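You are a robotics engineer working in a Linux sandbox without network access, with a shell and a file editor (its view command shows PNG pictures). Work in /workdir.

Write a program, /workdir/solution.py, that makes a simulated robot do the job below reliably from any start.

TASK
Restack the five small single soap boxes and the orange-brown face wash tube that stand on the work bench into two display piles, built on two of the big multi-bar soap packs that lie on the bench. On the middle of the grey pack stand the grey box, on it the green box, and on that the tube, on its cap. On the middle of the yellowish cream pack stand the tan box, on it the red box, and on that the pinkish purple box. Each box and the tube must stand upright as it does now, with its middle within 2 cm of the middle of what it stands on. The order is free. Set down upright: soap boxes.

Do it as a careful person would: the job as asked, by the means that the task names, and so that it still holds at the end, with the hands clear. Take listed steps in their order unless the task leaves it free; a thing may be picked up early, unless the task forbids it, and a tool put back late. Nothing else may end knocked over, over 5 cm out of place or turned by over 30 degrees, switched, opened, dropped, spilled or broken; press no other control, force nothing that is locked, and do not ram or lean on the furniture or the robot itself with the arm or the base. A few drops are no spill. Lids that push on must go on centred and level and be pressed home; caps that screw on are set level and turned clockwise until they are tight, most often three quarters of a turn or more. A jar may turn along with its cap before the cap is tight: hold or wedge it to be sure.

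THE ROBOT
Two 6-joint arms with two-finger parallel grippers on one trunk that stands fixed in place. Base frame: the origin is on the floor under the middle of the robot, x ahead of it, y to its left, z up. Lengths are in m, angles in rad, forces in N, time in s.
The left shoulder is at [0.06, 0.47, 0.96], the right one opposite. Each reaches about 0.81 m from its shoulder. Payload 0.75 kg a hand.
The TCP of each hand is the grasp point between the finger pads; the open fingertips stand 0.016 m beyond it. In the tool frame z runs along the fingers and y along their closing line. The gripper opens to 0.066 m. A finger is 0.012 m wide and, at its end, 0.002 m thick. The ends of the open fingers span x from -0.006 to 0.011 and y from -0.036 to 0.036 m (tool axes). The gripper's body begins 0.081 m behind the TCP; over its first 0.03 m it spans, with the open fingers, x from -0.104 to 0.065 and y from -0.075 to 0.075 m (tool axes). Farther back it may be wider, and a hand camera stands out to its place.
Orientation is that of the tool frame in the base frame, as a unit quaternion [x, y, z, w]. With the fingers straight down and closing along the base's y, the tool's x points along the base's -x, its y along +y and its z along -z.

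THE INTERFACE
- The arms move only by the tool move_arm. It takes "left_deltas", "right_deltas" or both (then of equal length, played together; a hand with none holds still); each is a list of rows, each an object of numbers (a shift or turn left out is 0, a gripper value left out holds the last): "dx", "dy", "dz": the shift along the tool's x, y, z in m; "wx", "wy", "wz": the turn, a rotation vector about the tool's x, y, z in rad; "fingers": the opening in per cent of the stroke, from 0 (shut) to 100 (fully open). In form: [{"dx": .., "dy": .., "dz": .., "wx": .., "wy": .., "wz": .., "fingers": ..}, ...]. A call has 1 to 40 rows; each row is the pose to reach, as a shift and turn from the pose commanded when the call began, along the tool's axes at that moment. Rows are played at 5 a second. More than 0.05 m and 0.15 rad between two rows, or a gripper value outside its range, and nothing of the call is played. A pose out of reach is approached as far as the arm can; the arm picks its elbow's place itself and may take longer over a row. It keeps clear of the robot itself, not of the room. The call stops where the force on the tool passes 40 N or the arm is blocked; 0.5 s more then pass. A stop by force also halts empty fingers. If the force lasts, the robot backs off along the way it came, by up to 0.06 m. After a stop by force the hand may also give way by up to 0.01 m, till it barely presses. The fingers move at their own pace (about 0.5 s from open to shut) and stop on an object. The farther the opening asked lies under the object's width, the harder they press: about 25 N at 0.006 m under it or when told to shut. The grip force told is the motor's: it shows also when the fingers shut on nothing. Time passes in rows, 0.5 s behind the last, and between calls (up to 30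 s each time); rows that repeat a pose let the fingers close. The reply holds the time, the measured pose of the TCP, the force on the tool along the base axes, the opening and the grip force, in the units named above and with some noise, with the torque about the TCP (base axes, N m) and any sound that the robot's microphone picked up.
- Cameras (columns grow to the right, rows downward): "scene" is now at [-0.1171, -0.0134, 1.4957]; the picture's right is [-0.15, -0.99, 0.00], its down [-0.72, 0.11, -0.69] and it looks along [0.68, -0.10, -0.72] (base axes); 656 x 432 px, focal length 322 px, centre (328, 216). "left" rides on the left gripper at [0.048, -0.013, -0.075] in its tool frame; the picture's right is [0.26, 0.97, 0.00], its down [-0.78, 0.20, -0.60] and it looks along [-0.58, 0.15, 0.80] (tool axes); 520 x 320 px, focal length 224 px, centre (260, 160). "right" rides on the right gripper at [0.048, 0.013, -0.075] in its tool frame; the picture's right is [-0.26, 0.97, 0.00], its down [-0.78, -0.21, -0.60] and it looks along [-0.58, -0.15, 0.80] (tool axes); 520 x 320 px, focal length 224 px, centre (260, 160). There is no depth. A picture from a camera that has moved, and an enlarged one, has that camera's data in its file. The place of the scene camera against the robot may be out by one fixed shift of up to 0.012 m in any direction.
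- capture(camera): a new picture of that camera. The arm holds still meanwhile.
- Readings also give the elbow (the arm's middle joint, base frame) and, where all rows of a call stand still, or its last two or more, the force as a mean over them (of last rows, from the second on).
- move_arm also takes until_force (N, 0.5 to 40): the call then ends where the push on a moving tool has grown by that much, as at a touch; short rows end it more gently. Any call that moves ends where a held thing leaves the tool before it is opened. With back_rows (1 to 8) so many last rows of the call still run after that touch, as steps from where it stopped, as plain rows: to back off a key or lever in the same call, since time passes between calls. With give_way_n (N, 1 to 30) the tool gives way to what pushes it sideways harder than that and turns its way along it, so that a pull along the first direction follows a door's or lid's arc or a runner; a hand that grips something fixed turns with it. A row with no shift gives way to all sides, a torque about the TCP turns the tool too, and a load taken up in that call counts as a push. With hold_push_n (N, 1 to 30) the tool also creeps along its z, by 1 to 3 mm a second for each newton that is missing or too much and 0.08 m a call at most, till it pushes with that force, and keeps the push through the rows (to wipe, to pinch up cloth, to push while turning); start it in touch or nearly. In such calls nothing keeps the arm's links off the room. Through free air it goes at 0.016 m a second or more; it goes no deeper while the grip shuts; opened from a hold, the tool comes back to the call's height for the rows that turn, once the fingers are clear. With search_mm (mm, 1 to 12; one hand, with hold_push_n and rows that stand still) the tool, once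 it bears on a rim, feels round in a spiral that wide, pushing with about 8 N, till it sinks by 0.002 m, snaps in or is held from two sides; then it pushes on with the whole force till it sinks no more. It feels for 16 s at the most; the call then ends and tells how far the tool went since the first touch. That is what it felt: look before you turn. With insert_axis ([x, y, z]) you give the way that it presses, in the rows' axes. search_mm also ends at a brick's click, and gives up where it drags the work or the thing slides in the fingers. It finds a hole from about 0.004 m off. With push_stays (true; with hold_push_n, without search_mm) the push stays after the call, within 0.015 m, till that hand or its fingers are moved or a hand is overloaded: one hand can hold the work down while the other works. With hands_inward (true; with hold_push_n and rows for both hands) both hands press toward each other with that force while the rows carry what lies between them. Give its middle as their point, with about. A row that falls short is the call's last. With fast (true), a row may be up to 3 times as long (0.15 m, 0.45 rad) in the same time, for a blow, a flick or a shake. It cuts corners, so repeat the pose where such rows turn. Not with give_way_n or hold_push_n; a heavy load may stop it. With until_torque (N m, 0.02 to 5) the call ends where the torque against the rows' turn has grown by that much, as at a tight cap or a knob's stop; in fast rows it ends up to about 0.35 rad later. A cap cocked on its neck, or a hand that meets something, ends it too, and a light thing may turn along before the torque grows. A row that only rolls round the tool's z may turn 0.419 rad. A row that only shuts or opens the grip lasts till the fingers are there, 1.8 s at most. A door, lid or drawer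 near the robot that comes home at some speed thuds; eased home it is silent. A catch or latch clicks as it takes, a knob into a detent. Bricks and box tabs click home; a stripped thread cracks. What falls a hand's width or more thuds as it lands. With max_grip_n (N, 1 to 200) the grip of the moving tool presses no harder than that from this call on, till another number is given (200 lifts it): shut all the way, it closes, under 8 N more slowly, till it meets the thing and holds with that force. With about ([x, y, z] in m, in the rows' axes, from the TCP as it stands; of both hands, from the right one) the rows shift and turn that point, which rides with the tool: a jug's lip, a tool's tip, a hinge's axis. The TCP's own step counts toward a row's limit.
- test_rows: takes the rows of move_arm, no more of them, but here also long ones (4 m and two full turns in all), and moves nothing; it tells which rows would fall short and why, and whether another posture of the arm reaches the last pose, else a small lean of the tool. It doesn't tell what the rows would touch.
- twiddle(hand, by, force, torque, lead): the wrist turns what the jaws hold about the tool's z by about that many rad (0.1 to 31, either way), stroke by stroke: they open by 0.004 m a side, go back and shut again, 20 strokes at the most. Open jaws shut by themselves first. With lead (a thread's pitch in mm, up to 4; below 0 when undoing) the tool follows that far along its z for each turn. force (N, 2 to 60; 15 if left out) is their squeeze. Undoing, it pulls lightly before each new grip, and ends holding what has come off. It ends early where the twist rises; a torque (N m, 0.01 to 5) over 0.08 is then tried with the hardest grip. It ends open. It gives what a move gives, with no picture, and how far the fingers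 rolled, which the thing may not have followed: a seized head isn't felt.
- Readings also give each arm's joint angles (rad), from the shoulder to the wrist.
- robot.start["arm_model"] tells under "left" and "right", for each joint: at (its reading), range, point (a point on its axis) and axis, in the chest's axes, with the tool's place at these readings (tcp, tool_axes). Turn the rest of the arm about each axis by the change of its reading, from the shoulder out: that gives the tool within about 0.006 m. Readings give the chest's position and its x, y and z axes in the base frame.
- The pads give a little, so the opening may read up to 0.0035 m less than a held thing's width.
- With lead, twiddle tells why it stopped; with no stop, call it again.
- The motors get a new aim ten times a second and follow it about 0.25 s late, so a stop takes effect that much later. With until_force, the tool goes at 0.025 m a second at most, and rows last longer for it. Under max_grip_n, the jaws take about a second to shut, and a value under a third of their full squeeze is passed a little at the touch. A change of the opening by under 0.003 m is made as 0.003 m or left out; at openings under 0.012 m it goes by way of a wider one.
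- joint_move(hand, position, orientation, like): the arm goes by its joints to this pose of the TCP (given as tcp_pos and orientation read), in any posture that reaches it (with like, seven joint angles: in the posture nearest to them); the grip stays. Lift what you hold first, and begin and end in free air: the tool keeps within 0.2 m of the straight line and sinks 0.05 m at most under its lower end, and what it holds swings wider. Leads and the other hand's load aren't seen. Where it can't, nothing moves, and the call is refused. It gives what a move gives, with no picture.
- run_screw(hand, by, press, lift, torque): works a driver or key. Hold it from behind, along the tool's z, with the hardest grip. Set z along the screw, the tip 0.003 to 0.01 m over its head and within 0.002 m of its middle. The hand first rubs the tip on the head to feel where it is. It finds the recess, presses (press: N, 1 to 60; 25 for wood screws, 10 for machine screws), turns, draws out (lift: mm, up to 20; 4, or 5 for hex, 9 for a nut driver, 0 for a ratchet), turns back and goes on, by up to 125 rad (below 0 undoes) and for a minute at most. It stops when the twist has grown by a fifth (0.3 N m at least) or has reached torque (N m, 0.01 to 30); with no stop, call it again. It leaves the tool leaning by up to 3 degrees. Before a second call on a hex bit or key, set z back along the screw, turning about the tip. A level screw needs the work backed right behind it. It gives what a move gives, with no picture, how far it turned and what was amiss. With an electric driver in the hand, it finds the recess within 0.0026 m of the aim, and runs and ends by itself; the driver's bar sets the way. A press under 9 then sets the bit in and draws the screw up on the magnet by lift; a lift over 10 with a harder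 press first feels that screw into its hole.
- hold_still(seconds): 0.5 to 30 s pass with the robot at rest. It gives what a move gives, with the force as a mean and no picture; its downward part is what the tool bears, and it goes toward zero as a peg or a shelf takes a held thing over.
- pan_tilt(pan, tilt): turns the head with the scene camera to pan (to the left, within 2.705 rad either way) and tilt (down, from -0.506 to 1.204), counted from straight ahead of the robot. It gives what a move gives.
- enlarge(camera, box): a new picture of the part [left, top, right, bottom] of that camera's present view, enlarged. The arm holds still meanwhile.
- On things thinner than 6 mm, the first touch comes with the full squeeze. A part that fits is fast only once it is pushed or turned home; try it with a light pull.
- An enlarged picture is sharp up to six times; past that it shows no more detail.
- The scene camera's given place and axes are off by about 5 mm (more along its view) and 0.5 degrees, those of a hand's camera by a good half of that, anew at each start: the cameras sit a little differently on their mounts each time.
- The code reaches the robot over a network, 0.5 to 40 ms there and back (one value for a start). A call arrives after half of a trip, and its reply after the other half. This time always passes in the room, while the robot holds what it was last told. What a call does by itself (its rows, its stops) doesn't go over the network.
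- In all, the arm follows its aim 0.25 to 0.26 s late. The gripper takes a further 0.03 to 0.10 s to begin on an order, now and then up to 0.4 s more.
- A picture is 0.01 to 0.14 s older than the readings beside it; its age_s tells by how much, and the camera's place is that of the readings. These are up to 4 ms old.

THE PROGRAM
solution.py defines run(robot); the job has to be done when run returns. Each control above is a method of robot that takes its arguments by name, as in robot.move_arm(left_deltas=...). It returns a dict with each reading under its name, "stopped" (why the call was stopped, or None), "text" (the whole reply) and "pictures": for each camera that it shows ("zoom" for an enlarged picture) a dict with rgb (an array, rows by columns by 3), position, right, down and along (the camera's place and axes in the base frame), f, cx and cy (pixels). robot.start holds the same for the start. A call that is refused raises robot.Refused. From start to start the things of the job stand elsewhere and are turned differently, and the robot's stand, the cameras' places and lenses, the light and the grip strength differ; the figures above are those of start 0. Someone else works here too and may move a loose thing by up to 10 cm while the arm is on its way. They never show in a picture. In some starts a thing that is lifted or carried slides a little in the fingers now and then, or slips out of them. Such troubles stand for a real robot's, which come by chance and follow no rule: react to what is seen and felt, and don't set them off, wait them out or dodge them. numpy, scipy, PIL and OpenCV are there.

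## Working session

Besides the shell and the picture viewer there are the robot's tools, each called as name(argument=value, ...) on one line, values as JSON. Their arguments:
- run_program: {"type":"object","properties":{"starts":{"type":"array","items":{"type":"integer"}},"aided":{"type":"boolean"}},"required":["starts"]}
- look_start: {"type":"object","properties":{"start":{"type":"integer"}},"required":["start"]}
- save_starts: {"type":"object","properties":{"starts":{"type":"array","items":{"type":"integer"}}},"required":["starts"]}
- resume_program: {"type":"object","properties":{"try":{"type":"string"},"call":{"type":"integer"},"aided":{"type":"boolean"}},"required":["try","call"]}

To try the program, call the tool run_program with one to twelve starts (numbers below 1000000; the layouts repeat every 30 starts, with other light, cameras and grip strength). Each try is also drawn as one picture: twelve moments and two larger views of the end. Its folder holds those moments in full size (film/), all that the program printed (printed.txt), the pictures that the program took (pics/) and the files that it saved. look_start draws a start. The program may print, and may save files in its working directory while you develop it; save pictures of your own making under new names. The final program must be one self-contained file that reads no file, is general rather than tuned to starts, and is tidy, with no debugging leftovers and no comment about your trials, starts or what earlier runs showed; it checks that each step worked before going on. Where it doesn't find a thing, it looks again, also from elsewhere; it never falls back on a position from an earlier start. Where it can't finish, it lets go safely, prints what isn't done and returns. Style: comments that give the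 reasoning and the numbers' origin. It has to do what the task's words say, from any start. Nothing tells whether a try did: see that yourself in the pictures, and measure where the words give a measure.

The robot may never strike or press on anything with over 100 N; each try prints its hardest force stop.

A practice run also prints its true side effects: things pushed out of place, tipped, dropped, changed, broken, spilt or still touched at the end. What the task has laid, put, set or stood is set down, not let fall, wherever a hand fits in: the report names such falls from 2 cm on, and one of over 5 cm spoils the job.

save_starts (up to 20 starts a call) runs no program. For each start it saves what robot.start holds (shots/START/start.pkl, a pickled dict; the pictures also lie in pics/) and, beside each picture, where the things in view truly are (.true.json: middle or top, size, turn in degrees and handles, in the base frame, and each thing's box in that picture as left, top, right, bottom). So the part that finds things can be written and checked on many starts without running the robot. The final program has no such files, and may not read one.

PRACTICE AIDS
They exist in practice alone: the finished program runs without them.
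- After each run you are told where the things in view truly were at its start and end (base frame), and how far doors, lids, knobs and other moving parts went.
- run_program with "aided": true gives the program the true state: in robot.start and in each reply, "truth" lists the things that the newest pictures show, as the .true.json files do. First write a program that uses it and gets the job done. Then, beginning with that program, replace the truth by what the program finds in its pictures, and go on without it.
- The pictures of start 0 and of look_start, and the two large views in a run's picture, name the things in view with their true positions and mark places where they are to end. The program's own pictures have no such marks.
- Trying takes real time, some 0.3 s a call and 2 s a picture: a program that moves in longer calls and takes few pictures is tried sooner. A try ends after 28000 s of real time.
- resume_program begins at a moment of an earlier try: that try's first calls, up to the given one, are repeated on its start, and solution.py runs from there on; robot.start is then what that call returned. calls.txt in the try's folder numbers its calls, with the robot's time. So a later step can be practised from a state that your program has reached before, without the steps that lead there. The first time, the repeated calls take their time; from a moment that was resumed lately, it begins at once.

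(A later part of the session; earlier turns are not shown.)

```bash
cd /workdir && cat src/35_scene.py
```

```text
# ---------------------------------------------------------------- the bench as the head sees it

HEAD_TILT = 0.8                         # centres the reachable part of the bench
CELL = 0.01
MAP_X, MAP_Y = np.arange(0.1, 1.0, CELL), np.arange(-0.95, 0.95, CELL)
CELLS = grid(MAP_X, MAP_Y, BENCH_Z + np.arange(30) * CELL).reshape(len(MAP_X), len(MAP_Y), -1, 3)
MID_BENCH = np.array([0.47, 0.0, BENCH_Z])
FOUND = 0.8     # outline and colour score: true finds reach 0.9 to 1.4, look-alikes 0.6 to 0.8


class Scene:
    """Where the job's things are, what else is on the bench, and the pictures that tell."""

    def __init__(self, robot, arms):
        self.robot, self.arms = robot, arms
        self.things = job_things()
        self.correction = np.eye(4)     # of the scene camera's given pose
        self.white = self.plain = self.on_bench = None
        self.filled = self.clutter = self.was_bare = None
        self.walls = BENCH_Y

    def placed(self, but=None):
        return [(thing, thing.pose) for thing in self.things.values()
                if thing.pose is not None and thing is not but]

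    def view(self, picture):
        return View(picture, self.correction, self.white, [ball for arm in self.arms for ball in arm.bulk()])

    def aim_head(self, pan=0.0):
        self.robot.pan_tilt(pan=pan, tilt=HEAD_TILT)
        self.robot.hold_still(seconds=0.5)
        self.plain = self.view(self.robot.capture(camera="scene")["pictures"]["scene"])

    def enlarged(self, middle, width):
        size = np.array([width, width * self.plain.size[1] / self.plain.size[0]])
        corner = np.round(np.clip(middle - size / 2, 0, self.plain.size - size))
        box = np.r_[corner, corner + np.round(size)]
        return self.robot.enlarge(camera="scene", box=[int(side) for side in box])["pictures"]["zoom"]

    def close_up(self, thing, pose, margin=0.02):
        """The thing and margin around it, enlarged by up to six times."""
        pixels = self.plain.project(apply(pose, thing.shape.corners))
        size = np.ptp(pixels, axis=0) + 2 * margin * self.plain.scale(pose[:3, 3])
        width = max(110, int(size[0]), int(size[1] * self.plain.size[0] / self.plain.size[1]))
        return self.view(self.enlarged((pixels.min(0) + pixels.max(0)) / 2, width))

    def overview(self):
        """A strip across the whole bench, joined from three enlargements."""
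        row = self.plain.project(MID_BENCH + 0.02 * UP)[1]
        tiles = [self.enlarged(np.array([column, row]), 287) for column in (143.5, 325.5, 507.5)]
        lefts = [int(round(tiles[0]["cx"] - tile["cx"])) for tile in tiles]
        height, width = tiles[0]["rgb"].shape[:2]
        strip = np.zeros((height, lefts[-1] + width, 3), np.uint8)
        for left, tile in zip(lefts, tiles):
            strip[:, left:left + width] = tile["rgb"]
        view = self.view(dict(tiles[0], rgb=strip))
        self.white = view.white
        return view

    def map_bench(self, view):
        """The bench's outline is the hull of the bare patches that reach into the work area."""
        pixels = view.project(CELLS[:, :, 0])
        bare = sample(view.bare(view.scale(MID_BENCH)), pixels) * view.holds(pixels)
        patches = cv2.morphologyEx(bare, cv2.MORPH_OPEN, square(3))
        _, labels = cv2.connectedComponents(patches, connectivity=4)
        middle = labels[np.ix_((MAP_X > 0.45) & (MAP_X < 0.7), np.abs(MAP_Y) < 0.55)]
        large = [label for label in np.unique(middle[middle > 0]) if (middle == label).sum() > 40]
        if not large:
            raise Trouble("the bench is not in sight")
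        cells = np.argwhere(np.isin(labels, large))
        self.walls = MAP_Y[cells[:, 1].min()], MAP_Y[cells[:, 1].max()]
        cells = np.r_[cells, np.c_[np.full(len(cells), len(MAP_X) - 1), cells[:, 1]]]   # it goes on behind
        hull = cv2.convexHull(cells[:, ::-1].astype(np.int32))
        self.on_bench = cv2.fillConvexPoly(np.zeros_like(bare), hull, 1)

    def map_clutter(self, view):
        """Mark the cells that other things may fill: columns up from the bench, as far as the line
        of sight keeps meeting something that is neither bare bench nor of the job. The job's
        things may hide the foot of a low one (10 cm); taller things would show beside them."""
        scale = view.scale(MID_BENCH)
        bare, ours = view.bare(scale), np.zeros(view.size[::-1], np.uint8)
        room = cv2.erode(self.on_bench, square(7)) > 0
        for thing, pose in self.placed():
            cv2.fillConvexPoly(ours, silhouette(view, thing, pose), 1)
            room &= distance_to(thing, pose, CELLS[:, :, 2]) > 0.025
        ours = cv2.dilate(ours, square(0.024 * scale))      # with their shadows
        other = cv2.morphologyEx((1 - bare) * (1 - ours), cv2.MORPH_OPEN, square(0.012 * scale))   # less scratches
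        pixels = view.project(CELLS)
        met, hidden = sample(other, pixels) > 0, sample(ours, pixels) > 0
        met &= np.logical_and.accumulate(met | hidden, axis=2) & room[..., None]
        met[..., 10:] &= met[..., :1]
        filled = np.logical_or.accumulate(met[..., ::-1], axis=2)[..., ::-1]
        if self.filled is not None:     # what was seen empty stays so, unless something has been put there
            come = cv2.morphologyEx((met[..., 0] & self.was_bare).astype(np.uint8), cv2.MORPH_OPEN, square(2))
            filled &= self.filled | (cv2.dilate(come, square(3)) > 0)[..., None]
        self.was_bare = sample(bare, pixels[:, :, 0]) > 0
        self.set_clutter(filled)

    def carve(self, view, scale):
        """A hand's camera looks from the side, and shows many of those cells to be empty."""
        cells = CELLS[self.filled]
        pixels = view.project(cells)
        empty = sample(cv2.erode(view.bare(scale), square(0.008 * scale)), pixels) * view.holds(pixels) > 0
        filled = self.filled.copy()
        filled[self.filled] = ~empty | (np.linalg.norm(cells - view.eye, axis=1) > 0.4)
        self.set_clutter(np.logical_and.accumulate(filled, axis=2))

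    def set_clutter(self, filled):
        """Keep the distance to the nearest filled cell, for each cell of the room over the bench."""
        self.filled = filled
        empty = np.pad(~filled, ((0, 0), (0, 0), (0, 20)), constant_values=True)
        self.clutter = (distance_transform_edt(empty) - 1) * CELL

    def look_up(self, table, points):
        """The entries of a table over MAP_X, MAP_Y (and the heights) at these points."""
        cells = np.round((points - [MAP_X[0], MAP_Y[0], BENCH_Z]) / CELL).astype(int)[..., :table.ndim]
        return table[tuple(np.moveaxis(np.clip(cells, 0, np.array(table.shape) - 1), -1, 0))]

    def bench_places(self):
        places = grid(np.arange(*BENCH_X, 0.007), np.arange(*BENCH_Y, 0.007), [BENCH_Z])
        return places[self.look_up(self.on_bench, places) > 0]

    def haunts(self, thing, overview, last):
        """Pictures, ways to rest and places in which to seek a thing that was last seen at last:
        on the things near there and on the bench, upright first and then knocked over."""
        levels = [(overview, self.bench_places())]
        for other, where in self.placed(thing):
            if not (other.is_tube or thing.is_pack) and (last is None or np.linalg.norm((where[:3, 3] - last)[:2]) < 0.2):
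                top = where[:3, 3] + rest_height(other, -where[:3, :3]) * UP
                view = self.close_up(thing, frame(top + thing.size[2] / 2 * UP), 0.05)
                levels.append((view, top + grid(span(0.05, 0.005), span(0.05, 0.005), [0])))
        return [(view, rest, places) for rest in thing.rests for view, places in levels]

    def find(self, thing, haunts):
        """Seek the thing and check the likeliest places from close up. Sets its pose, or None;
        returns the close-up."""
        known, found = self.placed(thing), [(FOUND, None, None)]
        for view, rest, places in haunts:
            results = search(view, thing, rest, places, known)
            for score, pose in results[:2]:
                if score > max(results[0][0] - 0.15, FOUND / 2):
                    view = self.close_up(thing, pose)
                    pose = settle_on_level(view, thing, pose, known)
                    scale, free = view.scale(pose[:3, 3]), unhidden(view, pose, known)
                    score = (outline_score(view, thing, pose, pose[None], 0.001, scale, free)[0]
                             + 0.5 * colour_score(view, thing, pose[None], scale)[0])
                    found.append((score, pose, view))
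            if max(result[0] for result in found) > 1.05:       # beyond doubt
                break
        thing.score, thing.pose, view = max(found, key=lambda result: result[0])
        return view

    def calibrate(self, views):
        """The camera's height and level are given some 10 mm and 0.5 degrees off, which would
        skew the piles. The boxes' known size and upright stand show both errors."""
        things = [thing for thing, _ in self.placed() if thing.is_box]
        eye = self.plain.eye

        def moved(values):      # the bench as seen from the given pose of the camera
            return nudge(np.eye(4), np.r_[0, 0, values[:3], 0], eye)

        def stands(values):
            return [nudge(thing.pose, slide(step)) for thing, step in zip(things, values[3:].reshape(-1, 3))]

        values = fit([(views[thing.name], thing, self.placed(thing)) for thing in things],
                     lambda values: [moved(values) @ pose for pose in stands(values)],
                     np.r_[0.008, 0.004, 0.004, np.tile([0.03, 0.03, 0.1], len(things))],
                     reaches=(0.002, 0.0012, 0.001, 0.001))
        change = np.linalg.inv(moved(values))
        self.correction = change @ self.correction
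        for view in [self.plain, *views.values()]:
            view.pose = change @ view.pose
        for thing, pose in self.placed():
            middle = apply(change, thing.position[None])[0]
            ray = middle - self.plain.eye
            thing.pose = frame(middle + ray * (pose[2, 3] - middle[2]) / ray[2], pose[:3, :3])
        return change

    def first_survey(self):
        """Find everything standing upright, true the camera, and learn the things' print."""
        overview = self.overview()
        self.map_bench(overview)
        haunts = [(overview, np.eye(3), self.bench_places())]
        views = {name: self.find(thing, haunts) for name, thing in self.things.items()}
        views = {name: view for name, view in views.items() if self.things[name].pose is not None}
        overview.pose = self.calibrate(views) @ overview.pose
        for name, view in views.items():
            thing = self.things[name]
            thing.pose = settle_on_level(view, thing, thing.pose, self.placed(thing))
            learn_print(view, thing, thing.pose, self.placed(thing))
        self.map_bench(overview)
        self.map_clutter(overview)

    def still_there(self, thing):
        """The evidence of a close-up that the thing is where it was; its pose is refined then.
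        A thing that is hidden gets the benefit of the doubt."""
        view, others = self.close_up(thing, thing.pose), self.placed(thing)
        pose = settle_on_level(view, thing, thing.pose, others)
        belief, area = evidence(view, thing, pose, others)
        if belief > CONFIRMED and area > 1.5e-3:
            thing.pose = pose
            learn_print(view, thing, pose, others)
        return belief if area > 6e-4 else CONFIRMED

    def check_near(self, point, reach, but=None):
        """Make sure that nothing that stood within reach of the point has been moved meanwhile."""
        for thing, pose in self.placed(but):
            if np.linalg.norm((pose[:3, 3] - point)[:2]) < reach and self.still_there(thing) < REFUTED:
                raise Trouble(f"the {thing.name} is no longer where it was")

    def refresh(self, but=None):
        """Check on every thing, and seek anew those that are not where they were, from below up."""
        lost = [thing for thing in self.things.values()
                if thing is not but and (thing.pose is None or self.still_there(thing) < CONFIRMED)]
        for thing in lost:
            thing.lose()
        overview = self.overview()
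        for thing in sorted(lost, key=lambda thing: 0 if thing.last is None else thing.last[2]):
            view = self.find(thing, self.haunts(thing, overview, thing.last))
            if thing.pose is not None:
                self.orient(view, thing)
        if but is None:     # else an arm is over the bench
            self.map_clutter(overview)

    def orient(self, view, thing):
        """An outline fits several ways round; the print tells which is meant."""
        halves = [(0, 0, 0), (0, 0, np.pi)] + [(np.pi, 0, 0), (0, np.pi, 0)] * thing.is_box
        others = self.placed(thing)
        poses = [settle_on_level(view, thing, thing.pose @ frame((0, 0, 0), turn(half)), others) for half in halves]
        thing.pose = max(poses, key=lambda pose: evidence(view, thing, pose, others)[0])
```

```bash
cd /workdir && cat src/40_arm.py src/42_motion.py src/50_planning.py
```

```text
# ---------------------------------------------------------------- the arms

def tool_axes(heading, lean):
    """Fingers leaning from straight down toward the heading, and closing level."""
    return turn(heading * UP) @ turn([0, np.pi - lean, 0])


class Links:
    """An arm's kinematics, from the model that the robot gives of itself."""

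    def __init__(self, model, chest):
        points = np.array(model["point"])
        self.shoulder = points[1] + chest
        self.upper = np.linalg.norm(points[3] - points[1])
        self.fore = np.linalg.norm(points[5] - points[3])
        self.hand = np.linalg.norm(model["tcp"] - points[5])
        # The upper arm is cranked: it leans forward by this much when its joint reads zero.
        self.crank = np.arccos(unit(points[3] - points[1])[2]) * np.sign(
            np.cross(UP, points[3] - points[1]) @ model["axis"][1]) - model["at"][1]
        self.low, self.high = np.delete(model["range"], 2, axis=0).T

    def solve(self, poses):
        """Joint angles (elbow up, wrist bent down), elbow and wrist for a stack of tool poses."""
        wrist = poses[..., :3, 3] - self.hand * poses[..., :3, 2]
        x, y, z = np.moveaxis(wrist - self.shoulder, -1, 0)
        swing, stretch = np.arctan2(y, x), np.sqrt(x * x + y * y + z * z)
        bend = np.arccos(np.clip((stretch ** 2 - self.upper ** 2 - self.fore ** 2)
                                 / (2 * self.upper * self.fore), -1, 1))
        lift = np.arctan2(np.hypot(x, y), z) - np.arctan2(self.fore * np.sin(bend),
                                                          self.upper + self.fore * np.cos(bend))
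        swung = turn(swing[..., None] * UP)
        elbow = self.shoulder + self.upper * (swung @ turn(lift[..., None] * [0, 1, 0]))[..., 2]
        local = np.swapaxes(swung @ turn((lift + bend)[..., None] * [0, 1, 0]), -1, -2) @ poses[..., :3, :3]
        angles = np.stack([swing, lift - self.crank, bend + self.crank,
                           np.arctan2(local[..., 1, 2], local[..., 0, 2]),
                           np.arccos(np.clip(local[..., 2, 2], -1, 1)),
                           np.arctan2(local[..., 2, 1], -local[..., 2, 0])], -1)
        return angles, elbow, wrist

    def forward(self, angles):
        swing, lift, bend, roll, pitch, spin = angles
        upper = turn(swing * UP) @ turn([0, lift + self.crank, 0])
        fore = upper @ turn([0, bend - self.crank, 0])
        axes = fore @ turn(roll * UP) @ turn([0, pitch, 0]) @ turn(spin * UP)
        return frame(self.shoulder + self.upper * upper[:, 2] + self.fore * fore[:, 2]
                     + self.hand * axes[:, 2], axes)


# A joint stays put while its aim lies within PLAY of its angle plus SAG. Both were measured
# by jogging the arms (rad; swing, lift, bend, roll, pitch, spin) and are refined on the way.
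SAG = np.array([0.0, -0.017, -0.007, 0.0, 0.0, 0.0])
PLAY = np.array([0.002, 0.017, 0.009, 0.003, 0.004, 0.004])
# The hand is not where it is read because each joint's zero is off (rad), the head's camera
# is shifted against the robot, and the hand's camera against the hand (m). This is by how much.
ERRORS = np.r_[0.025, 0.012, 0.012, 0.06, 0.04, 0.06, 0.01, 0.01, 0.003, 0.003, 0.003, 0.003]
DRIFT = np.r_[[0.001] * 3, [0.002] * 3, [0.0007] * 3, [0.0] * 3]    # from look to look: the links flex
STROKE = 0.066
# From shoulder to wrist the straight arm measures 0.606 m. Beyond this, the joints' friction
# alone reads as nearly the 40 N at which a move is stopped.
STRETCH = 0.585


def hand_balls():
    """Balls (x, y, z, radius; tool axes) that cover the gripper, the fingers as when shut."""
    fingers = [(x, side * thick / 2, z, max(thick / 2, 0.004))
               for z, wide, thick in ((0.012, 0.007, 0.004), (0.0, 0.010, 0.007), (-0.012, 0.013, 0.011),
                                      (-0.025, 0.016, 0.014), (-0.04, 0.022, 0.02), (-0.06, 0.025, 0.025))
               for x in (0.002 - wide + thick / 2, 0.002 + wide - thick / 2) for side in (-1, 1)]
    rail = [(x, y, -0.096, 0.018) for x in (-0.014, 0.014) for y in span(0.06, 0.03)]
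    camera = [(0.052, y, -0.08, 0.019) for y in (-0.01, 0.01)]
    mount = [(-0.077, 0, -0.11, 0.035)]
    wrist = [(0, 0, -0.13, 0.04), (0, 0, -0.165, 0.045), (0, 0, -0.2, 0.055)]
    return np.array(fingers + rail + camera + mount + wrist), len(fingers)


BALLS, FINGER_BALLS = hand_balls()


class Arm:
    """Moves one arm along true poses, in spite of its friction and its crooked readings."""

    def __init__(self, robot, side):
        self.robot, self.side = robot, side
        self.links = Links(robot.start["arm_model"][side], np.array(robot.start["chest position"]))
        self.errors, self.covariance = np.zeros(12), np.diag(ERRORS ** 2)
        self.sag, self.play, self.way = SAG.copy(), PLAY.copy(), np.zeros(6)
        self.opening = STROKE
        self.aim = None         # the pose last commanded, while it is known
        self.take(robot.start)

    def take(self, reply):
        self.read = frame(reply[self.side + "_tcp_pos"],
                          Rotation.from_quat(reply[self.side + "_orientation"]).as_matrix())
        self.angles = self.links.solve(self.read)[0]
        self.width, self.joints = reply[self.side + "_grip_width"], list(reply[self.side + "_joint angles"])

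    def pose_with(self, errors):
        return shifted(self.links.forward(self.angles + errors[:6]), errors[6:9])

    @property
    def pose(self):
        return self.pose_with(self.errors)

    def slopes(self):
        """How the hand's pose, as its camera tells it, changes with each of the errors."""
        poses = [self.pose_with(errors) @ frame(errors[9:]) for errors in self.errors + 1e-5 * np.eye(13, 12)]
        return np.array([difference(poses[-1], pose) for pose in poses[:-1]]).T / 1e-5

    def spread(self):
        """How far off the hand's pose may still be."""
        slopes = self.slopes()
        return np.sqrt(np.diag(slopes @ self.covariance @ slopes.T)) + doubt(0.002, 0.008)

    def locate(self, step, noise):
        """A camera shows the hand that step away from where it was thought to be (Kalman filter)."""
        slopes, covariance = self.slopes(), self.covariance + np.diag(DRIFT ** 2)
        gain = covariance @ slopes.T @ np.linalg.inv(slopes @ covariance @ slopes.T + np.diag(noise ** 2))
        self.errors = self.errors + gain @ step
        self.covariance = covariance - gain @ slopes @ covariance

    def distrust(self):
        """A camera does not show what it should: the errors may not be as they were thought."""
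        self.covariance = 0.7 * self.covariance + 0.3 * np.diag(ERRORS ** 2)

    def solve(self, poses):
        """The joints' readings, the elbow and the wrist when the hand is truly at these poses."""
        shift = self.errors[6:9]
        angles, elbow, wrist = self.links.solve(frame(-shift) @ poses)
        return angles - self.errors[:6], elbow + shift, wrist + shift

    def body(self, poses, openings):
        """For a stack of tool poses: the strain on the reach (0 at ease, over 1 beyond it),
        and the middles and radii of balls that cover hand and forearm."""
        angles, elbow, wrist = self.solve(poses)
        reach = wrist - self.links.shoulder - self.errors[6:9]
        spare = np.minimum(angles - self.links.low, self.links.high - angles).min(-1)
        # With the wrist straight (pitch 0), rolled over or above the shoulder, joints would whirl about.
        strain = np.maximum(0, 1 + np.max([(np.linalg.norm(reach, axis=1) - STRETCH) / 0.04,
                                           (0.06 - spare) / 0.15, (0.25 - angles[:, 4]) / 0.3,
                                           (np.abs(angles[:, 3]) - 2.5) / 0.4,
                                           (0.14 - np.hypot(reach[:, 0], reach[:, 1])) / 0.05], axis=0))
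        local = np.tile(BALLS[:, :3], (len(poses), 1, 1))
        local[:, :FINGER_BALLS, 1] += np.sign(BALLS[:FINGER_BALLS, 1]) * np.reshape(openings, (-1, 1)) / 2
        forearm = wrist[:, None] + np.arange(1, 7)[:, None] / 6 * (elbow - wrist)[:, None]
        return strain, np.concatenate([apply(poses, local), forearm], 1), np.r_[BALLS[:, 3], 0.055, [0.045] * 5]

    def bulk(self):
        """Balls over the parts of the arm that hide things from the head."""
        _, points, radii = self.body(self.pose[None], self.width)
        return list(zip(points[0, FINGER_BALLS:], radii[FINGER_BALLS:]))

    def view(self):
        picture = self.robot.capture(camera=self.side)["pictures"][self.side]
        return View(picture, self.pose @ frame(self.errors[9:]) @ np.linalg.inv(self.read))

    def anchor(self):
        """Rows count from the commanded pose, which no reading tells: command one outright."""
        aim = self.links.forward(self.angles + self.sag)
        self.take(self.robot.joint_move(hand=self.side, position=aim[:3, 3].tolist(), like=self.joints,
                                        orientation=Rotation.from_matrix(aim[:3, :3]).as_quat().tolist()))
        self.aim, self.way = aim, np.zeros(6)

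    def play_rows(self, aims):
        """Command these poses, a row each; steps over the rows' limits are divided."""
        poses = [self.aim]
        for aim in aims:
            last, step = poses[-1], difference(poses[-1], aim)
            parts = int(max(np.linalg.norm(step[:3]) / 0.048, np.linalg.norm(step[3:]) / 0.13)) + 1
            poses += [nudge(last, step * (part + 1) / parts) for part in range(parts)]
        for first in range(1, len(poses), 40):
            some = poses[first:first + 40]
            rows = [dict(zip(("dx", "dy", "dz", "wx", "wy", "wz", "fingers"),
                             map(float, [*step[:3, 3], *turn_vector(step[:3, :3]), 100 * self.opening / STROKE])))
                    for step in np.linalg.inv(self.aim) @ some]
            reply = self.robot.move_arm(**{self.side + "_deltas": rows})
            self.take(reply)
            self.aim = some[-1]
            if reply["stopped"]:
                self.anchor()
                raise Trouble(f"the {self.side} arm was stopped: {reply['stopped']}")

    def follow(self, poses, learn=True):
        """Pass through the poses, a row each. Each joint's aim leads by its play, on the side
        that it is moving to. In free air, what is left over teaches sag and play."""
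        there, aim = self.angles, self.links.solve(self.aim)[0]
        way, aims = np.zeros(6), []
        for angles in self.solve(np.array(poses))[0]:
            moves = np.abs(angles - there) > 0.0015
            way = np.where(moves, np.sign(angles - there), way)
            there = np.where(moves, angles, there)
            aim = np.where(moves, there + self.sag + way * self.play, aim)
            aims.append(self.links.forward(aim))
        self.play_rows(aims + aims[-1:])
        if learn:
            # After a reversal, half of the miss is put down to the play, which was crossed twice.
            change = (way * self.way < 0) * way * (there - self.angles) / 4
            self.play = np.clip(self.play + change, 0.4 * PLAY, 1.7 * PLAY)
            self.sag = np.where(way != 0, aim - self.angles - way * self.play, self.sag)
        self.way = np.where(way != 0, way, self.way) * learn

    def straight(self, goal, pace=0.012, learn=True):
        """Go straight to goal, by pace metres a row."""
        start, step = self.pose, difference(self.pose, goal)
        rows = int(max(np.linalg.norm(step[:3]), 0.25 * np.linalg.norm(step[3:])) / pace) + 1
        self.follow([nudge(start, step * (row + 1) / rows) for row in range(rows)], learn)

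    def settle(self, goal, within=0.002):
        """Correct until the hand is within that many metres, and ten times as many rad, of goal."""
        for _ in range(4):
            miss = difference(self.pose, goal)
            if max(np.linalg.norm(miss[:3]), np.linalg.norm(miss[3:]) / 10) < within:
                return
            self.straight(goal, 0.008)
        if np.linalg.norm(self.pose[:3, 3] - goal[:3, 3]) > 0.006:
            raise Trouble(f"the {self.side} hand is held back")

    def grip(self, opening):
        self.opening = opening
        self.play_rows([self.aim] * 2)


# ---------------------------------------------------------------- planning

BACK = 0.07         # the fingers come and go along themselves over this length
LIFT = 0.03         # things are lifted this far, and checked, before they are carried off
HOVER = 0.055       # and brought in this high: one that slides leaves the fingers within 0.05 m
NEAR = 0.16         # what stands this near a thing may meet the hand that takes it
ROOM = 0.025        # wanted around the robot on its way: it cuts corners and sags


def grasps_of(thing):
    """Tool poses in the thing's frame, with the opening and the cost of each. The fingers close
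    across its y, near its centre of mass and so deep that it may slide some way."""
    leans = np.arange(-24, 24) * np.pi / 24
    if thing.is_tube:
        # At heights of 0.07 to 0.11 m it is 36 to 23 mm thick. Across its x it fits the fingers
        # only low down, where it is 50 mm wide, and only if they come from the side.
        kinds = [((0, 0, -0.015), 0, leans, STROKE, 0.0), ((0, 0, 0.005), 0, leans, STROKE, 0.3),
                 ((0, 0, 0.025), 0, leans, 0.06, 1.5), ((0, 0, -0.012), np.pi / 2, leans[np.abs(np.sin(leans)) > 0.7], STROKE, 2.5)]
    else:       # the narrow opening leaves 9 mm a side, for close neighbours
        kinds = [((x, 0, z), 0, leans, opening, 130 * z + 110 * abs(x) + 70 * (STROKE - opening))
                 for x in (0, -0.018, 0.018) for z in (0, 0.012) for opening in (STROKE, 0.055)]
    grasps = [(frame(place, tool_axes(heading + half, lean)), opening, cost)
              for place, heading, some, opening, cost in kinds for half in (0, np.pi) for lean in some]
    return tuple(map(np.array, zip(*grasps)))


class Planner:
    """Finds grasps, places and ways for one arm among what the scene holds."""

    def __init__(self, arm, scene):
        self.arm, self.scene = arm, scene

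    def gaps(self, points, radii, others):
        """Least distance from each set of balls to the bench, the walls and the others,
        and to the clutter, whose height is only known to be no more than is mapped."""
        left, right = self.scene.walls[1], self.scene.walls[0]
        solid = np.minimum(points[..., 2] - BENCH_Z + 0.005, np.minimum(left + 0.1 - points[..., 1], points[..., 1] - right))
        for other, where in others:
            near = np.linalg.norm(points - where[:3, 3], axis=-1) < 0.2
            solid[near] = np.minimum(solid[near], distance_to(other, where, points[near]))
        clutter = self.scene.look_up(self.scene.clutter, points)
        return (solid - radii).min(-1), (clutter - radii).min(-1)

    def hidden(self, points, radii, spots, eye):
        """For each set of balls, the share of its spots that they hide from eye."""
        rays = unit(eye - spots)
        along = np.einsum("nsk,nbk->nsb", rays, points) - (rays * spots).sum(-1)[..., None]
        square = ((points[:, None] - spots[:, :, None]) ** 2).sum(-1) - along ** 2
        return ((square < radii ** 2) & (along > 0)).any(-1).mean(-1)

    def costs(self, thing, stands, grasps, others, watched=False):
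        """How awkward it is to take up or set down the thing, for each stand (rows) and grasp
        (columns); infinite where it can't be done. If watched, the head has to see the thing."""
        local, openings = grasps[:2]
        costs = np.full((len(stands), len(local)), np.inf)
        # The fingers close level and point downward, with the hand's camera on their underside.
        x, y, z = np.moveaxis(np.einsum("sk,gkj->sgj", stands[:, 2, :3], local[:, :3, :3]), -1, 0)
        pairs = np.argwhere((np.abs(y) < 0.35) & (z < -0.05) & (x < 0.3))
        for first in range(0, len(pairs), 1000):
            rows, columns = pairs[first:first + 1000].T
            costs[rows, columns] = self.awkwardness(thing, stands[rows], stands[rows] @ local[columns],
                                                    openings[columns], others, watched)
        return costs

    def awkwardness(self, thing, stands, hands, openings, others, watched):
        """The cost of each of these tool poses at the thing on its stand, and of the ways to and from it."""
        strain, gap, clutter = np.zeros(len(hands)), np.ones(len(hands)), np.ones(len(hands))
        for rise, back in ((HOVER if watched else LIFT, 0), (0, BACK), (0, BACK / 2), (0, 0)):
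            alive = np.flatnonzero((strain <= 1.2) & (gap > 0.004))
            poses = frame(rise * UP) @ hands[alive] @ frame((0, 0, -back))
            more, points, radii = self.arm.body(poses, openings[alive])
            gaps = self.gaps(points, radii, others)
            strain[alive], gap[alive] = np.maximum(strain[alive], more), np.minimum(gap[alive], gaps[0])
            clutter[alive] = np.minimum(clutter[alive], gaps[1])
        inside = apply(np.linalg.inv(stands[alive]), points[:, FINGER_BALLS:])
        gap[alive] = np.minimum(gap[alive], (distance_to(thing, np.eye(4), inside) - radii[FINGER_BALLS:]).min(-1))
        cost = (3 * strain ** 2 + 3 * strain ** 8 + (np.maximum(0.022 - gap, 0) / 0.007) ** 2
                + (np.maximum(0.018 - clutter, 0) / 0.007) ** 2 + 0.5 * (1 + hands[:, 2, 2])
                + 6 * np.maximum(hands[:, 2, 0] + 0.25, 0))     # from straight above it sees one face only
        if watched:
            spots = apply(stands[alive], thing.spots[::len(thing.spots) // 12])
            cost[alive] += 6 * self.hidden(points, radii, spots, self.scene.plain.eye) ** 2
            if thing.is_tube:   # its swing in the fingers shows best along their closing line
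                cost += 3 * (np.cross(hands[:, :3, 1], unit(hands[:, :3, 3] - self.scene.plain.eye))[:, 2]) ** 2
        return np.where((strain <= 1.2) & (gap > 0.004), cost, np.inf)

    def viewpoint(self, thing, heading, lean):
        """A roomy pose, with about that heading and lean, that has the thing in plain view."""
        choices = grid(span(1.5, 0.3), [0.1, 0.35, 0.6, 0.85], [0.11, 0.14, 0.17, 0.2])
        poses = np.array([frame(thing.position, tool_axes(heading + swing, slant)) @ frame((0.035, 0, -distance))
                          for swing, slant, distance in choices])
        strain, points, radii = self.arm.body(poses, STROKE)
        gap, clutter = self.gaps(points, radii, self.scene.placed())
        sight = np.linspace(thing.position, apply(poses, np.array([[0.048, 0, -0.075]]))[:, 0], 12, axis=1)
        free = self.gaps(sight, 0.0, self.scene.placed(thing))[0]
        cost = (np.abs(choices[:, 0]) + np.abs(choices[:, 1] - lean) + 8 * choices[:, 2] + strain ** 2
                + 100 * (np.maximum(0.05 - gap, 0) + np.maximum(0.03 - clutter, 0) + np.maximum(0.025 - free, 0)))
        cost[(strain > 0.8) | (gap < 0.03)] = np.inf
        if not np.isfinite(cost.min()):
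            raise Trouble(f"no place to look at the {thing.name} from")
        return poses[cost.argmin()]

    def station(self, pose):
        """A pose as the wrist's place and the tool's heading, roll and pitch. Blending these keeps
        the wrist within reach and a held thing upright."""
        wrist = pose[:3, 3] - self.arm.links.hand * pose[:3, 2]
        heading, roll, pitch = Rotation.from_matrix(pose[:3, :3]).as_euler("ZXY")
        swing = np.arctan2(*(wrist - self.arm.links.shoulder)[1::-1])
        return np.r_[wrist, swing + (heading - swing + np.pi) % (2 * np.pi) - np.pi, roll, pitch % (2 * np.pi)]

    def poses_along(self, stations, pace):
        """Poses through the stations, at most pace metres apart, starting and ending gently."""
        steps = np.diff(stations, axis=0)
        lengths = np.r_[0, np.cumsum(np.linalg.norm(steps[:, :3], axis=1)
                                     + 0.2 * np.linalg.norm(steps[:, 3:], axis=1) + 1e-9)]
        count = int(lengths[-1] / pace) + 5
        speeds = np.minimum(np.minimum(np.arange(count) + 1, count - np.arange(count)), 5)
        marks = np.cumsum(speeds) / speeds.sum() * lengths[-1]
        blend = np.array([np.interp(marks, lengths, column) for column in stations.T]).T
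        poses = np.tile(np.eye(4), (count, 1, 1))
        poses[:, :3, :3] = Rotation.from_euler("ZXY", blend[:, 3:]).as_matrix()
        poses[:, :3, 3] = blend[:, :3] + self.arm.links.hand * poses[:, :3, 2]
        return poses

    def detours(self, ends):
        """Lists of stations from one end to the other, the shortest first: up, drawn in
        toward the shoulder and across, turning on the way, before it or after it."""
        shoulder, ways = self.arm.links.shoulder, [ends]
        for rise, radius in grid([-0.06, -0.03, 0, 0.02, 0.04, 0.07, 0.1, 0.14, 0.18, 0.24], [0.6, 0.48, 0.38, 0.28]):
            up = ends.copy()
            up[:, 2] = np.maximum(ends[:, 2], ends[:, 2].max() + rise)
            out = up[:, :2] - shoulder[:2]
            length = np.linalg.norm(out, axis=1, keepdims=True)
            most = np.sqrt(np.maximum((STRETCH - 0.02) ** 2 - (up[:, 2:3] - shoulder[2]) ** 2, 0.04))
            up[:, :2] = shoulder[:2] + unit(out) * np.minimum(length, most)
            near = up.copy()
            near[:, :2] = shoulder[:2] + unit(out) * np.minimum(np.minimum(length, most), radius)
            for middle in ([], [np.r_[near[0, :3], near[1, 3:]]], [np.r_[near[1, :3], near[0, 3:]]]):
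                ways.append(np.array([ends[0], up[0], near[0], *middle, near[1], up[1], ends[1]]))
                ways.append(np.array([ends[0], near[0], *middle, near[1], ends[1]]))
        return sorted(ways, key=lambda way: np.linalg.norm(np.diff(way, axis=0) * [1, 1, 1, 0.2, 0.2, 0.2], axis=1).sum())

    def route(self, start, goal, load=None, held=None, pace=0.035):
        """Poses from start to goal with room all along, or None. A load rides at held in the hand."""
        others, best = self.scene.placed(load), (-np.inf, None)
        for way in self.detours(np.array([self.station(start), self.station(goal)])):
            poses = np.r_[start[None], self.poses_along(way, 0.02)]
            strain, points, radii = self.arm.body(poses, STROKE if load is None else self.arm.width)
            if strain.max() > max(1.0, strain[0], strain[-1]) + 0.05:
                continue
            rooms = self.gaps(points, radii, others)
            gap = rooms[0]
            if load is not None:    # it is given room to slide as well
                spots = apply(poses @ held, np.r_[load.spots[::3], load.shape.corners[::1 + 3 * load.is_tube]])
                hanging, slid = (self.gaps(spots - depth * UP, 0.0, others) for depth in (0, HOVER - ROOM))
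                gap, rooms = np.minimum(gap, hanging[0]), np.min([rooms, hanging, slid], axis=0)
            # Near its ends a way can't have more room than they have.
            gone = np.r_[0, np.cumsum(np.linalg.norm(np.diff(poses[:, :3, 3], axis=0), axis=1))]
            spare = [(room - np.minimum(ROOM, np.minimum(room[0] + 0.15 * gone, room[-1] + 0.15 * (gone[-1] - gone)))).min()
                     for room in rooms]
            score = min(spare[0], 0) + 0.5 * min(spare[1] + 0.005, 0)
            if gap.min() > min(0.004, gap[0], gap[-1]) - 0.001 and score > best[0]:
                best = score, way
            if best[0] > -0.002:
                break
        return None if best[1] is None else self.poses_along(best[1], pace)
```

```bash
cd /workdir && cat src/60_handling.py src/70_job.py
```

```text
# ---------------------------------------------------------------- taking up and setting down

def heading_of(hand):
    return np.arctan2(-hand[0, 1], hand[1, 1])


class Hand:
    """One arm at work: it looks, grasps, carries and sets down, and checks each of these."""

    def __init__(self, arm, scene):
        self.arm, self.scene = arm, scene
        self.planner = Planner(arm, scene)
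        self.load = self.held = None        # the thing in the fingers, and its pose in the tool frame
        self.looks = 0
        # Over its own shoulder the hand is out of the head's view of the bench.
        self.home = frame(arm.links.shoulder + [0.2, 0, 0.2], tool_axes(0, 0))

    def route(self, goal):
        route = self.planner.route(self.arm.pose, goal, self.load, self.held, 0.04 if self.load is None else 0.025)
        if route is None:
            raise Trouble(f"the {self.arm.side} hand finds no free way")
        return route

    def park(self):
        if np.linalg.norm(self.arm.pose[:3, 3] - self.home[:3, 3]) > 0.04:
            self.arm.follow(self.route(self.home), learn=False)     # folded up, it sags less than at work

    def sight(self, thing, wide=False):
        """Find the thing with the hand's camera, and from that where the hand truly is; False if
        it isn't there. If wide, the other things in the picture help to fix the hand's turn."""
        arm, placed = self.arm, self.scene.placed
        view, hand, spread = arm.view(), arm.pose, arm.spread()
        camera, middle, found = view.pose, hand[:3, 3], []
        things = [thing] + [other for other, where in placed(thing) if wide and view.holds(view.project(where[:3, 3]))
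                            and np.linalg.norm(where[:3, 3] - view.eye) < 0.5]

        def poses_of(step):
            return [nudge(other.pose, step, middle) for other in things]

        for lead in things[:3]:
            view.pose = camera
            reach = min(0.05, 2 * (spread[:3].max() + spread[3:].max() * np.linalg.norm(lead.position - middle)))
            step = difference(lead.pose, track(view, lead, lead.pose, reach, placed(lead), spread, middle), middle)
            for reaches in ((0.006, 0.003), (0.0015, 0.001)) * wide:
                pairs = list(zip(things, poses_of(step)))
                sights = [(view, other, [pair for pair in pairs if pair[0] is not other]) for other in things]
                step = fit(sights, poses_of, spread, step, reaches)
            change = np.linalg.inv(nudge(np.eye(4), step, middle))
            view.pose = change @ camera
            beliefs, areas = np.array([evidence(view, other, other.pose, placed(other)) for other in things]).T
            found.append((np.average(beliefs, weights=areas + 1e-6), beliefs[0], change))
            if found[-1][0] > CERTAIN:
                break
        _, belief, change = max(found, key=lambda result: result[0])
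        if belief < CONFIRMED:
            return False
        # From close by, the tube's smooth side tells little of how far off and how tilted it is.
        noise = doubt(0.001, 0.005) if len(things) > 1 else doubt(0.001, 0.015) * (6 if thing.is_tube else 1)
        arm.locate(difference(hand, change @ hand), noise)
        view.pose = change @ camera
        learn_print(view, thing, thing.pose, placed(thing))
        if wide:
            self.scene.carve(view, view.scale(thing.position))
        return True

    def look_at(self, thing, heading, lean=0.4):
        self.arm.follow(self.route(self.planner.viewpoint(thing, heading, lean)))
        self.scene.check_near(thing.position, NEAR)
        if self.sight(thing, wide=True):
            return True
        self.arm.distrust()
        return False

    def true_up(self):
        """Looks at boxes from three sides set the joints' zeros apart, so that the hand's pose
        is known to about 2 mm and half a degree wherever it goes."""
        shoulder = self.arm.links.shoulder
        boxes = [thing for thing, _ in self.scene.placed() if thing.is_box]
        while self.looks < 3:
            if not boxes:
                raise Trouble(f"the {self.arm.side} hand's camera can't make out any box")
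            swing, lean, distance = ((0.9, 0.3, 0.4), (0.0, 0.8, 0.6), (-0.9, 0.5, 0.45))[self.looks]
            box = min(boxes, key=lambda box: abs(np.linalg.norm(box.position - shoulder) - distance))
            if self.look_at(box, np.arctan2(*(box.position - shoulder)[1::-1]) + swing * np.sign(shoulder[1]), lean):
                self.looks += 1
            else:
                boxes.remove(box)

    def check_load(self):
        """See how the load sits in the fingers. Returns how far (m) it has slid or swung, or None
        if no camera shows it. The hand's camera is too near the tube to see it swing."""
        arm, thing, before, hand = self.arm, self.load, self.held, self.arm.pose
        if arm.width < 0.01:
            raise Trouble(f"the {thing.name} has slipped out")
        thing.pose = hand @ before
        for by_head in [True] if thing.is_tube else [False, True]:
            view = self.scene.close_up(thing, thing.pose, 0.035) if by_head else arm.view()
            others = self.scene.placed(thing) if by_head else []
            pose = track_in_hand(view, thing, hand, before, others)
            belief, area = evidence(view, thing, pose, others)
            slid = np.linalg.norm(apply(pose, thing.shape.corners) - apply(thing.pose, thing.shape.corners), axis=1).max()
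            if belief > (CONFIRMED if slid < 0.008 else 0.6) and area > 1e-3:
                thing.pose, self.held = pose, np.linalg.inv(hand) @ pose
                learn_print(view, thing, pose, others)
                return slid
        return None

    def watch_load(self):
        """Find the load with the head's camera, which also shows what it is to stand on."""
        arm, thing, hand = self.arm, self.load, self.arm.pose
        if thing.is_tube:       # check_load has just done so
            return
        guess, others = hand @ self.held, self.scene.placed(thing)
        view = self.scene.close_up(thing, guess)
        pose = track(view, thing, guess, 0.008, others, arm.spread())
        belief, area = evidence(view, thing, pose, others)
        if belief > CONFIRMED and area > 1e-3:
            arm.locate(difference(guess, pose, hand[:3, 3]), doubt(0.0015, 0.012))
        thing.pose = arm.pose @ self.held

    def pick(self, thing, grasp, opening):
        arm, goal = self.arm, thing.pose @ grasp
        arm.opening = opening
        arm.follow(self.route(goal @ frame((0, 0, -BACK))))
        self.scene.check_near(thing.position, NEAR)
        for back in (0.04, 0.0, 0.0):
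            # Either camera's word will do: the head's only refines less.
            if not self.sight(thing) and self.scene.still_there(thing) <= CONFIRMED:
                raise Trouble(f"neither camera shows the {thing.name} in its place")
            stop = thing.pose @ grasp @ frame((0, 0, -back))
            if np.linalg.norm(stop[:3, 3] - arm.pose[:3, 3]) > 0.01:
                arm.straight(stop)
            arm.settle(stop, 0.002 + back / 40)
        arm.grip(0.0)
        self.load, self.held = thing, np.linalg.inv(arm.pose) @ thing.pose
        self.check_load()
        arm.straight(shifted(arm.pose, (LIFT + 0.004) * UP), 0.007)     # the load makes the arm sag
        self.check_load()

    def carry(self, stand):
        """Bring the load over the stand. False if it has shifted so far that this needs a new plan."""
        arm, thing = self.arm, self.load
        route = self.route(shifted(stand, HOVER * UP) @ np.linalg.inv(self.held))
        # It is checked once more before it comes over anything, in case it hangs lower by then.
        far = np.flatnonzero(np.linalg.norm(apply(route, self.held[None, :3, 3])[:, 0] - stand[:3, 3], axis=1) > 0.11)
        if len(far) > 6:
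            arm.follow(self.route(route[far[-1]]))
            if (self.check_load() or 0) > 0.005:
                return False
            route = self.route(route[-1])
        arm.follow(route)
        slid = self.check_load()
        if slid is None:
            raise Trouble(f"no camera shows how the {thing.name} is held")
        return slid < 0.012

    def put(self, stand):
        """Lower the load from over the stand until it rests there, let go and draw back."""
        arm, thing = self.arm, self.load
        for height in (0.02, 0.007):
            self.watch_load()
            goal = shifted(stand, height * UP) @ np.linalg.inv(self.held)
            arm.straight(goal, 0.006)
            arm.settle(goal)
            self.check_load()
        self.scene.check_near(stand[:3, 3], 0.03, thing)
        self.watch_load()
        goal = stand @ np.linalg.inv(self.held)
        arm.settle(shifted(goal, 0.006 * UP))
        # The force reading is mostly friction; the touch shows as the hand falling behind its aim.
        for depth in np.arange(0, 0.02, 0.003):
            arm.straight(shifted(goal, -depth * UP), 0.004, learn=False)
            if arm.pose[2, 3] - goal[2, 3] + depth > 0.005:
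                break
        self.let_go(stand)

    def let_go(self, stand):
        arm = self.arm
        arm.grip(min(STROKE, arm.width + 0.022))
        self.load.pose, self.load = stand, None
        arm.straight(arm.pose @ frame((0, 0, -BACK)))
        arm.opening = STROKE

    def recover(self):
        """After trouble: give up a load that is gone, and draw empty fingers back from the things."""
        arm = self.arm
        if self.load is not None and arm.width < 0.01:
            self.load.lose()
            self.load = None
        if self.load is None:
            _, points, radii = arm.body(arm.pose[None], arm.width)
            if self.planner.gaps(points, radii, self.scene.placed())[0][0] < 0.02:
                arm.straight(arm.pose @ frame((0, 0, -0.05)))
            arm.opening = STROKE
# ---------------------------------------------------------------- the job

PILES = (("grey pack", "grey box", "green box", "tube"), ("cream pack", "tan box", "red box", "purple box"))
CENTRED = 0.012     # of the 2 cm allowed; the rest is left for the error of seeing it
Plan = namedtuple("Plan", "cost hand thing grasp opening stands")


def rests_on(thing, support):
    """The thing's distance from the support's middle if it is on top of it, else None."""
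    if thing is support or thing.pose is None or support.pose is None:
        return None
    foot = thing.position[2] - rest_height(thing, thing.pose[:3, :3])
    top = support.position[2] + rest_height(support, -support.pose[:3, :3])
    off = np.linalg.norm((thing.position - support.position)[:2])
    return off if abs(foot - top) < 0.012 and off < 0.075 else None


def stands_on(thing, support):
    off = rests_on(thing, support)
    return off is not None and off < CENTRED and tilt(thing.pose) < 0.1


class Job:
    def __init__(self, robot):
        self.scene = Scene(robot, [Arm(robot, side) for side in ("left", "right")])
        self.hands = [Hand(arm, self.scene) for arm in self.scene.arms]
        self.piles = [[self.scene.things[name] for name in pile] for pile in PILES]
        self.setbacks = 0       # troubles since the last move that worked

    def resting_on(self, support):
        return [thing for thing, _ in self.scene.placed() if rests_on(thing, support) is not None]

    def open_steps(self):
        """(level, thing, support) for the lowest thing of each pile that isn't in its place."""
        steps = [next(((level, thing, support) for level, (support, thing) in enumerate(zip(pile, pile[1:]))
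                       if not stands_on(thing, support)), None) for pile in self.piles]
        return [step for step in steps if step]

    def pile_stands(self, thing, support):
        """Poses on the support's middle, and their costs: a box is steadiest in line with a box."""
        yaws = np.arange(48) * np.pi / 24
        middle = support.position + UP * (support.size[2] + thing.size[2]) / 2
        stands = nudge(frame(middle, support.pose[:3, :3]), slide(np.c_[0 * yaws, 0 * yaws, yaws]))
        return stands, np.abs(np.sin(yaws)) * (thing.is_box and support.is_box)

    def bench_stands(self, thing):
        """Upright poses on bare parts of the bench, out of the piles' way, and their costs."""
        scene = self.scene
        places = grid(np.arange(0.28, 0.62, 0.03), np.arange(-0.56, 0.57, 0.04), [BENCH_Z + 0.01])
        room = np.minimum(scene.look_up(distance_transform_edt(scene.on_bench) * CELL, places),
                          scene.look_up(scene.clutter, places))
        for other, where in scene.placed(thing):
            room = np.minimum(room, distance_to(other, where, places) - 0.03 * other.is_pack)
        cost = 30 * np.maximum(0.11 - room, 0) + 3 * np.linalg.norm((places - thing.position)[:, :2], axis=1)
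        cost[room < 0.065] = np.inf
        chosen = peaks(-cost, places, 14, 0.055)
        yaws = np.arange(12) * np.pi / 6
        stands = [frame((*places[index, :2], BENCH_Z + thing.size[2] / 2), turn(yaw * UP))
                  for index in chosen for yaw in yaws]
        return np.reshape(stands, (-1, 4, 4)), np.repeat(cost[chosen], len(yaws))

    def plan(self, thing, stands, hands, others=None):
        """The least awkward way to bring the thing from where it is to one of the stands."""
        others = self.scene.placed(thing) if others is None else others
        grasps, best = grasps_of(thing), Plan(np.inf, None, thing, None, None, stands)
        for hand in hands:
            take = hand.planner.costs(thing, thing.pose[None], grasps, others)[0] + grasps[2]
            usable = np.flatnonzero(np.isfinite(take))
            leave = hand.planner.costs(thing, stands[0], [column[usable] for column in grasps], others, True)
            total = take[usable] + (leave + stands[1][:, None]).min(0, initial=np.inf)
            if total.min(initial=np.inf) < best.cost:
                index = usable[total.argmin()]
                best = Plan(total.min(), hand, thing, grasps[0][index], grasps[1][index], stands)
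        return best

    def stopovers(self, thing, goals):
        """Stands on the bench, each with the cost of taking the thing on from there to the goals."""
        (stands, costs), grasps, others = self.bench_stands(thing), grasps_of(thing), self.scene.placed(thing)
        onward = np.full(len(stands), np.inf)
        for hand in self.hands:
            leave = (hand.planner.costs(thing, goals[0], grasps, others, True) + goals[1][:, None]).min(0) + grasps[2]
            usable = np.argsort(leave)[:min(24, np.isfinite(leave).sum())]
            take = hand.planner.costs(thing, stands, [column[usable] for column in grasps], others)
            onward = np.minimum(onward, (take + leave[usable]).min(1, initial=np.inf))
        return stands, costs + onward

    def next_move(self, thing, support):
        """Straight to the pile if that is easy; else by way of the bench, with a new grasp;
        else whatever is in the way is set aside."""
        loose = [other for other, _ in self.scene.placed() if not other.is_pack]
        for other in self.resting_on(thing) + self.resting_on(support):
            if other is not thing:
                return self.next_aside(other)
        goals = self.pile_stands(thing, support)
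        best = self.plan(thing, goals, self.hands)
        if best.cost > 7:
            stands, costs = self.stopovers(thing, goals)
            best = min(best, self.plan(thing, (stands, costs + 3), self.hands), key=lambda plan: plan.cost)
        if best.cost > 12:
            for other in loose:
                if other is not thing and other.position[2] < BENCH_Z + 0.09 \
                        and np.linalg.norm(other.position - thing.position) < 0.25:
                    others = [pair for pair in self.scene.placed(thing) if pair[0] is not other]
                    freed = self.plan(thing, goals, self.hands, others).cost
                    if freed + 5 < best.cost:
                        aside = self.next_aside(other, thing)
                        best = min(best, aside._replace(cost=aside.cost + freed + 5), key=lambda plan: plan.cost)
        return best

    def next_aside(self, thing, away_from=None):
        """A move to the bench of the thing, or first of what stands on it."""
        for other in self.resting_on(thing):
            return self.next_aside(other)
        stands, costs = self.bench_stands(thing)
        if away_from is not None:
            costs = costs + 10 * (np.linalg.norm((stands[:, :3, 3] - away_from.position)[:, :2], axis=1) < 0.18)
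        return self.plan(thing, (stands, costs), self.hands)

    def fetch(self, steps):
        """Take up the thing that is best moved next. Low levels go first, so that the arms
        need not pass tall piles, and the tube, which topples easily, comes last."""
        plans = []
        for level, thing, support in sorted(steps, key=lambda step: (step[1].is_tube, step[0])):
            enough = plans and plans[0].cost < (np.inf if thing.is_tube else 5)
            if thing.pose is not None and support.pose is not None and not enough:
                plan = self.next_move(thing, support)
                plans.append(plan._replace(cost=plan.cost + 4 * len(plans)))
        plan = min(plans, key=lambda plan: plan.cost, default=None)
        if plan is None or not np.isfinite(plan.cost):
            raise Trouble("nothing that is left can be found and reached")
        hand, thing = plan.hand, plan.thing
        heading = heading_of(thing.pose @ plan.grasp)
        if not any(hand.look_at(thing, heading + swing, lean) for swing, lean in ((0, 0.4), (0.6, 0.7), (-0.6, 0.7))):
            hand.looks = 0
            raise Trouble(f"the hand's camera does not show the {thing.name} in its place")
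        better = self.plan(thing, plan.stands, [hand])
        plan = better if np.isfinite(better.cost) else plan
        hand.pick(thing, plan.grasp, plan.opening)
        return plan

    def deliver(self, hand, stands):
        """Set the load down on the best of the stands for the way it now sits in the fingers."""
        thing = hand.load
        for _ in range(4):
            grasp = np.linalg.inv(hand.held)[None], np.array([hand.arm.width + 0.022]), np.zeros(1)
            costs = hand.planner.costs(thing, stands[0], grasp, self.scene.placed(thing), True)[:, 0] + stands[1]
            if not np.isfinite(costs).any():
                raise Trouble(f"the {thing.name} can't be set down there as it is held")
            stand = stands[0][costs.argmin()]
            if hand.carry(stand):
                self.scene.check_near(stand[:3, 3], NEAR, thing)
                return hand.put(stand)
        raise Trouble(f"the {thing.name} keeps sliding")

    def unload(self, hand):
        """A load left over from trouble goes on to its pile if it can, else to the bench."""
        thing = hand.load
        hand.check_load()
        self.scene.refresh(thing)
        for _, due, support in self.open_steps():
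            if due is thing and self.setbacks < 3 and support.pose is not None and not self.resting_on(support):
                return self.deliver(hand, self.pile_stands(thing, support))
        self.deliver(hand, self.bench_stands(thing))

    def step(self):
        """One move of one thing. True if there was nothing left to do."""
        for hand in self.hands:
            hand.recover()
            if hand.load is not None:
                self.unload(hand)
            hand.park()
        self.scene.refresh()
        steps = self.open_steps()
        if steps:
            for hand in self.hands:
                hand.true_up()
                hand.park()
            plan = self.fetch(steps)
            self.deliver(plan.hand, plan.stands)
        return not steps

    def run(self):
        for hand in self.hands:
            hand.arm.anchor()
            hand.arm.straight(hand.home, 0.03, learn=False)
        self.scene.aim_head()
        self.scene.first_survey()
        for _ in range(30):
            try:
                if self.step():
                    print("Both piles stand.")
                    return
                self.setbacks = 0
            except Trouble as trouble:
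                print(f"Trouble: {trouble}.")
                self.setbacks += 1
                if self.setbacks > 5:
                    break


def run(robot):
    Job(robot).run()
```

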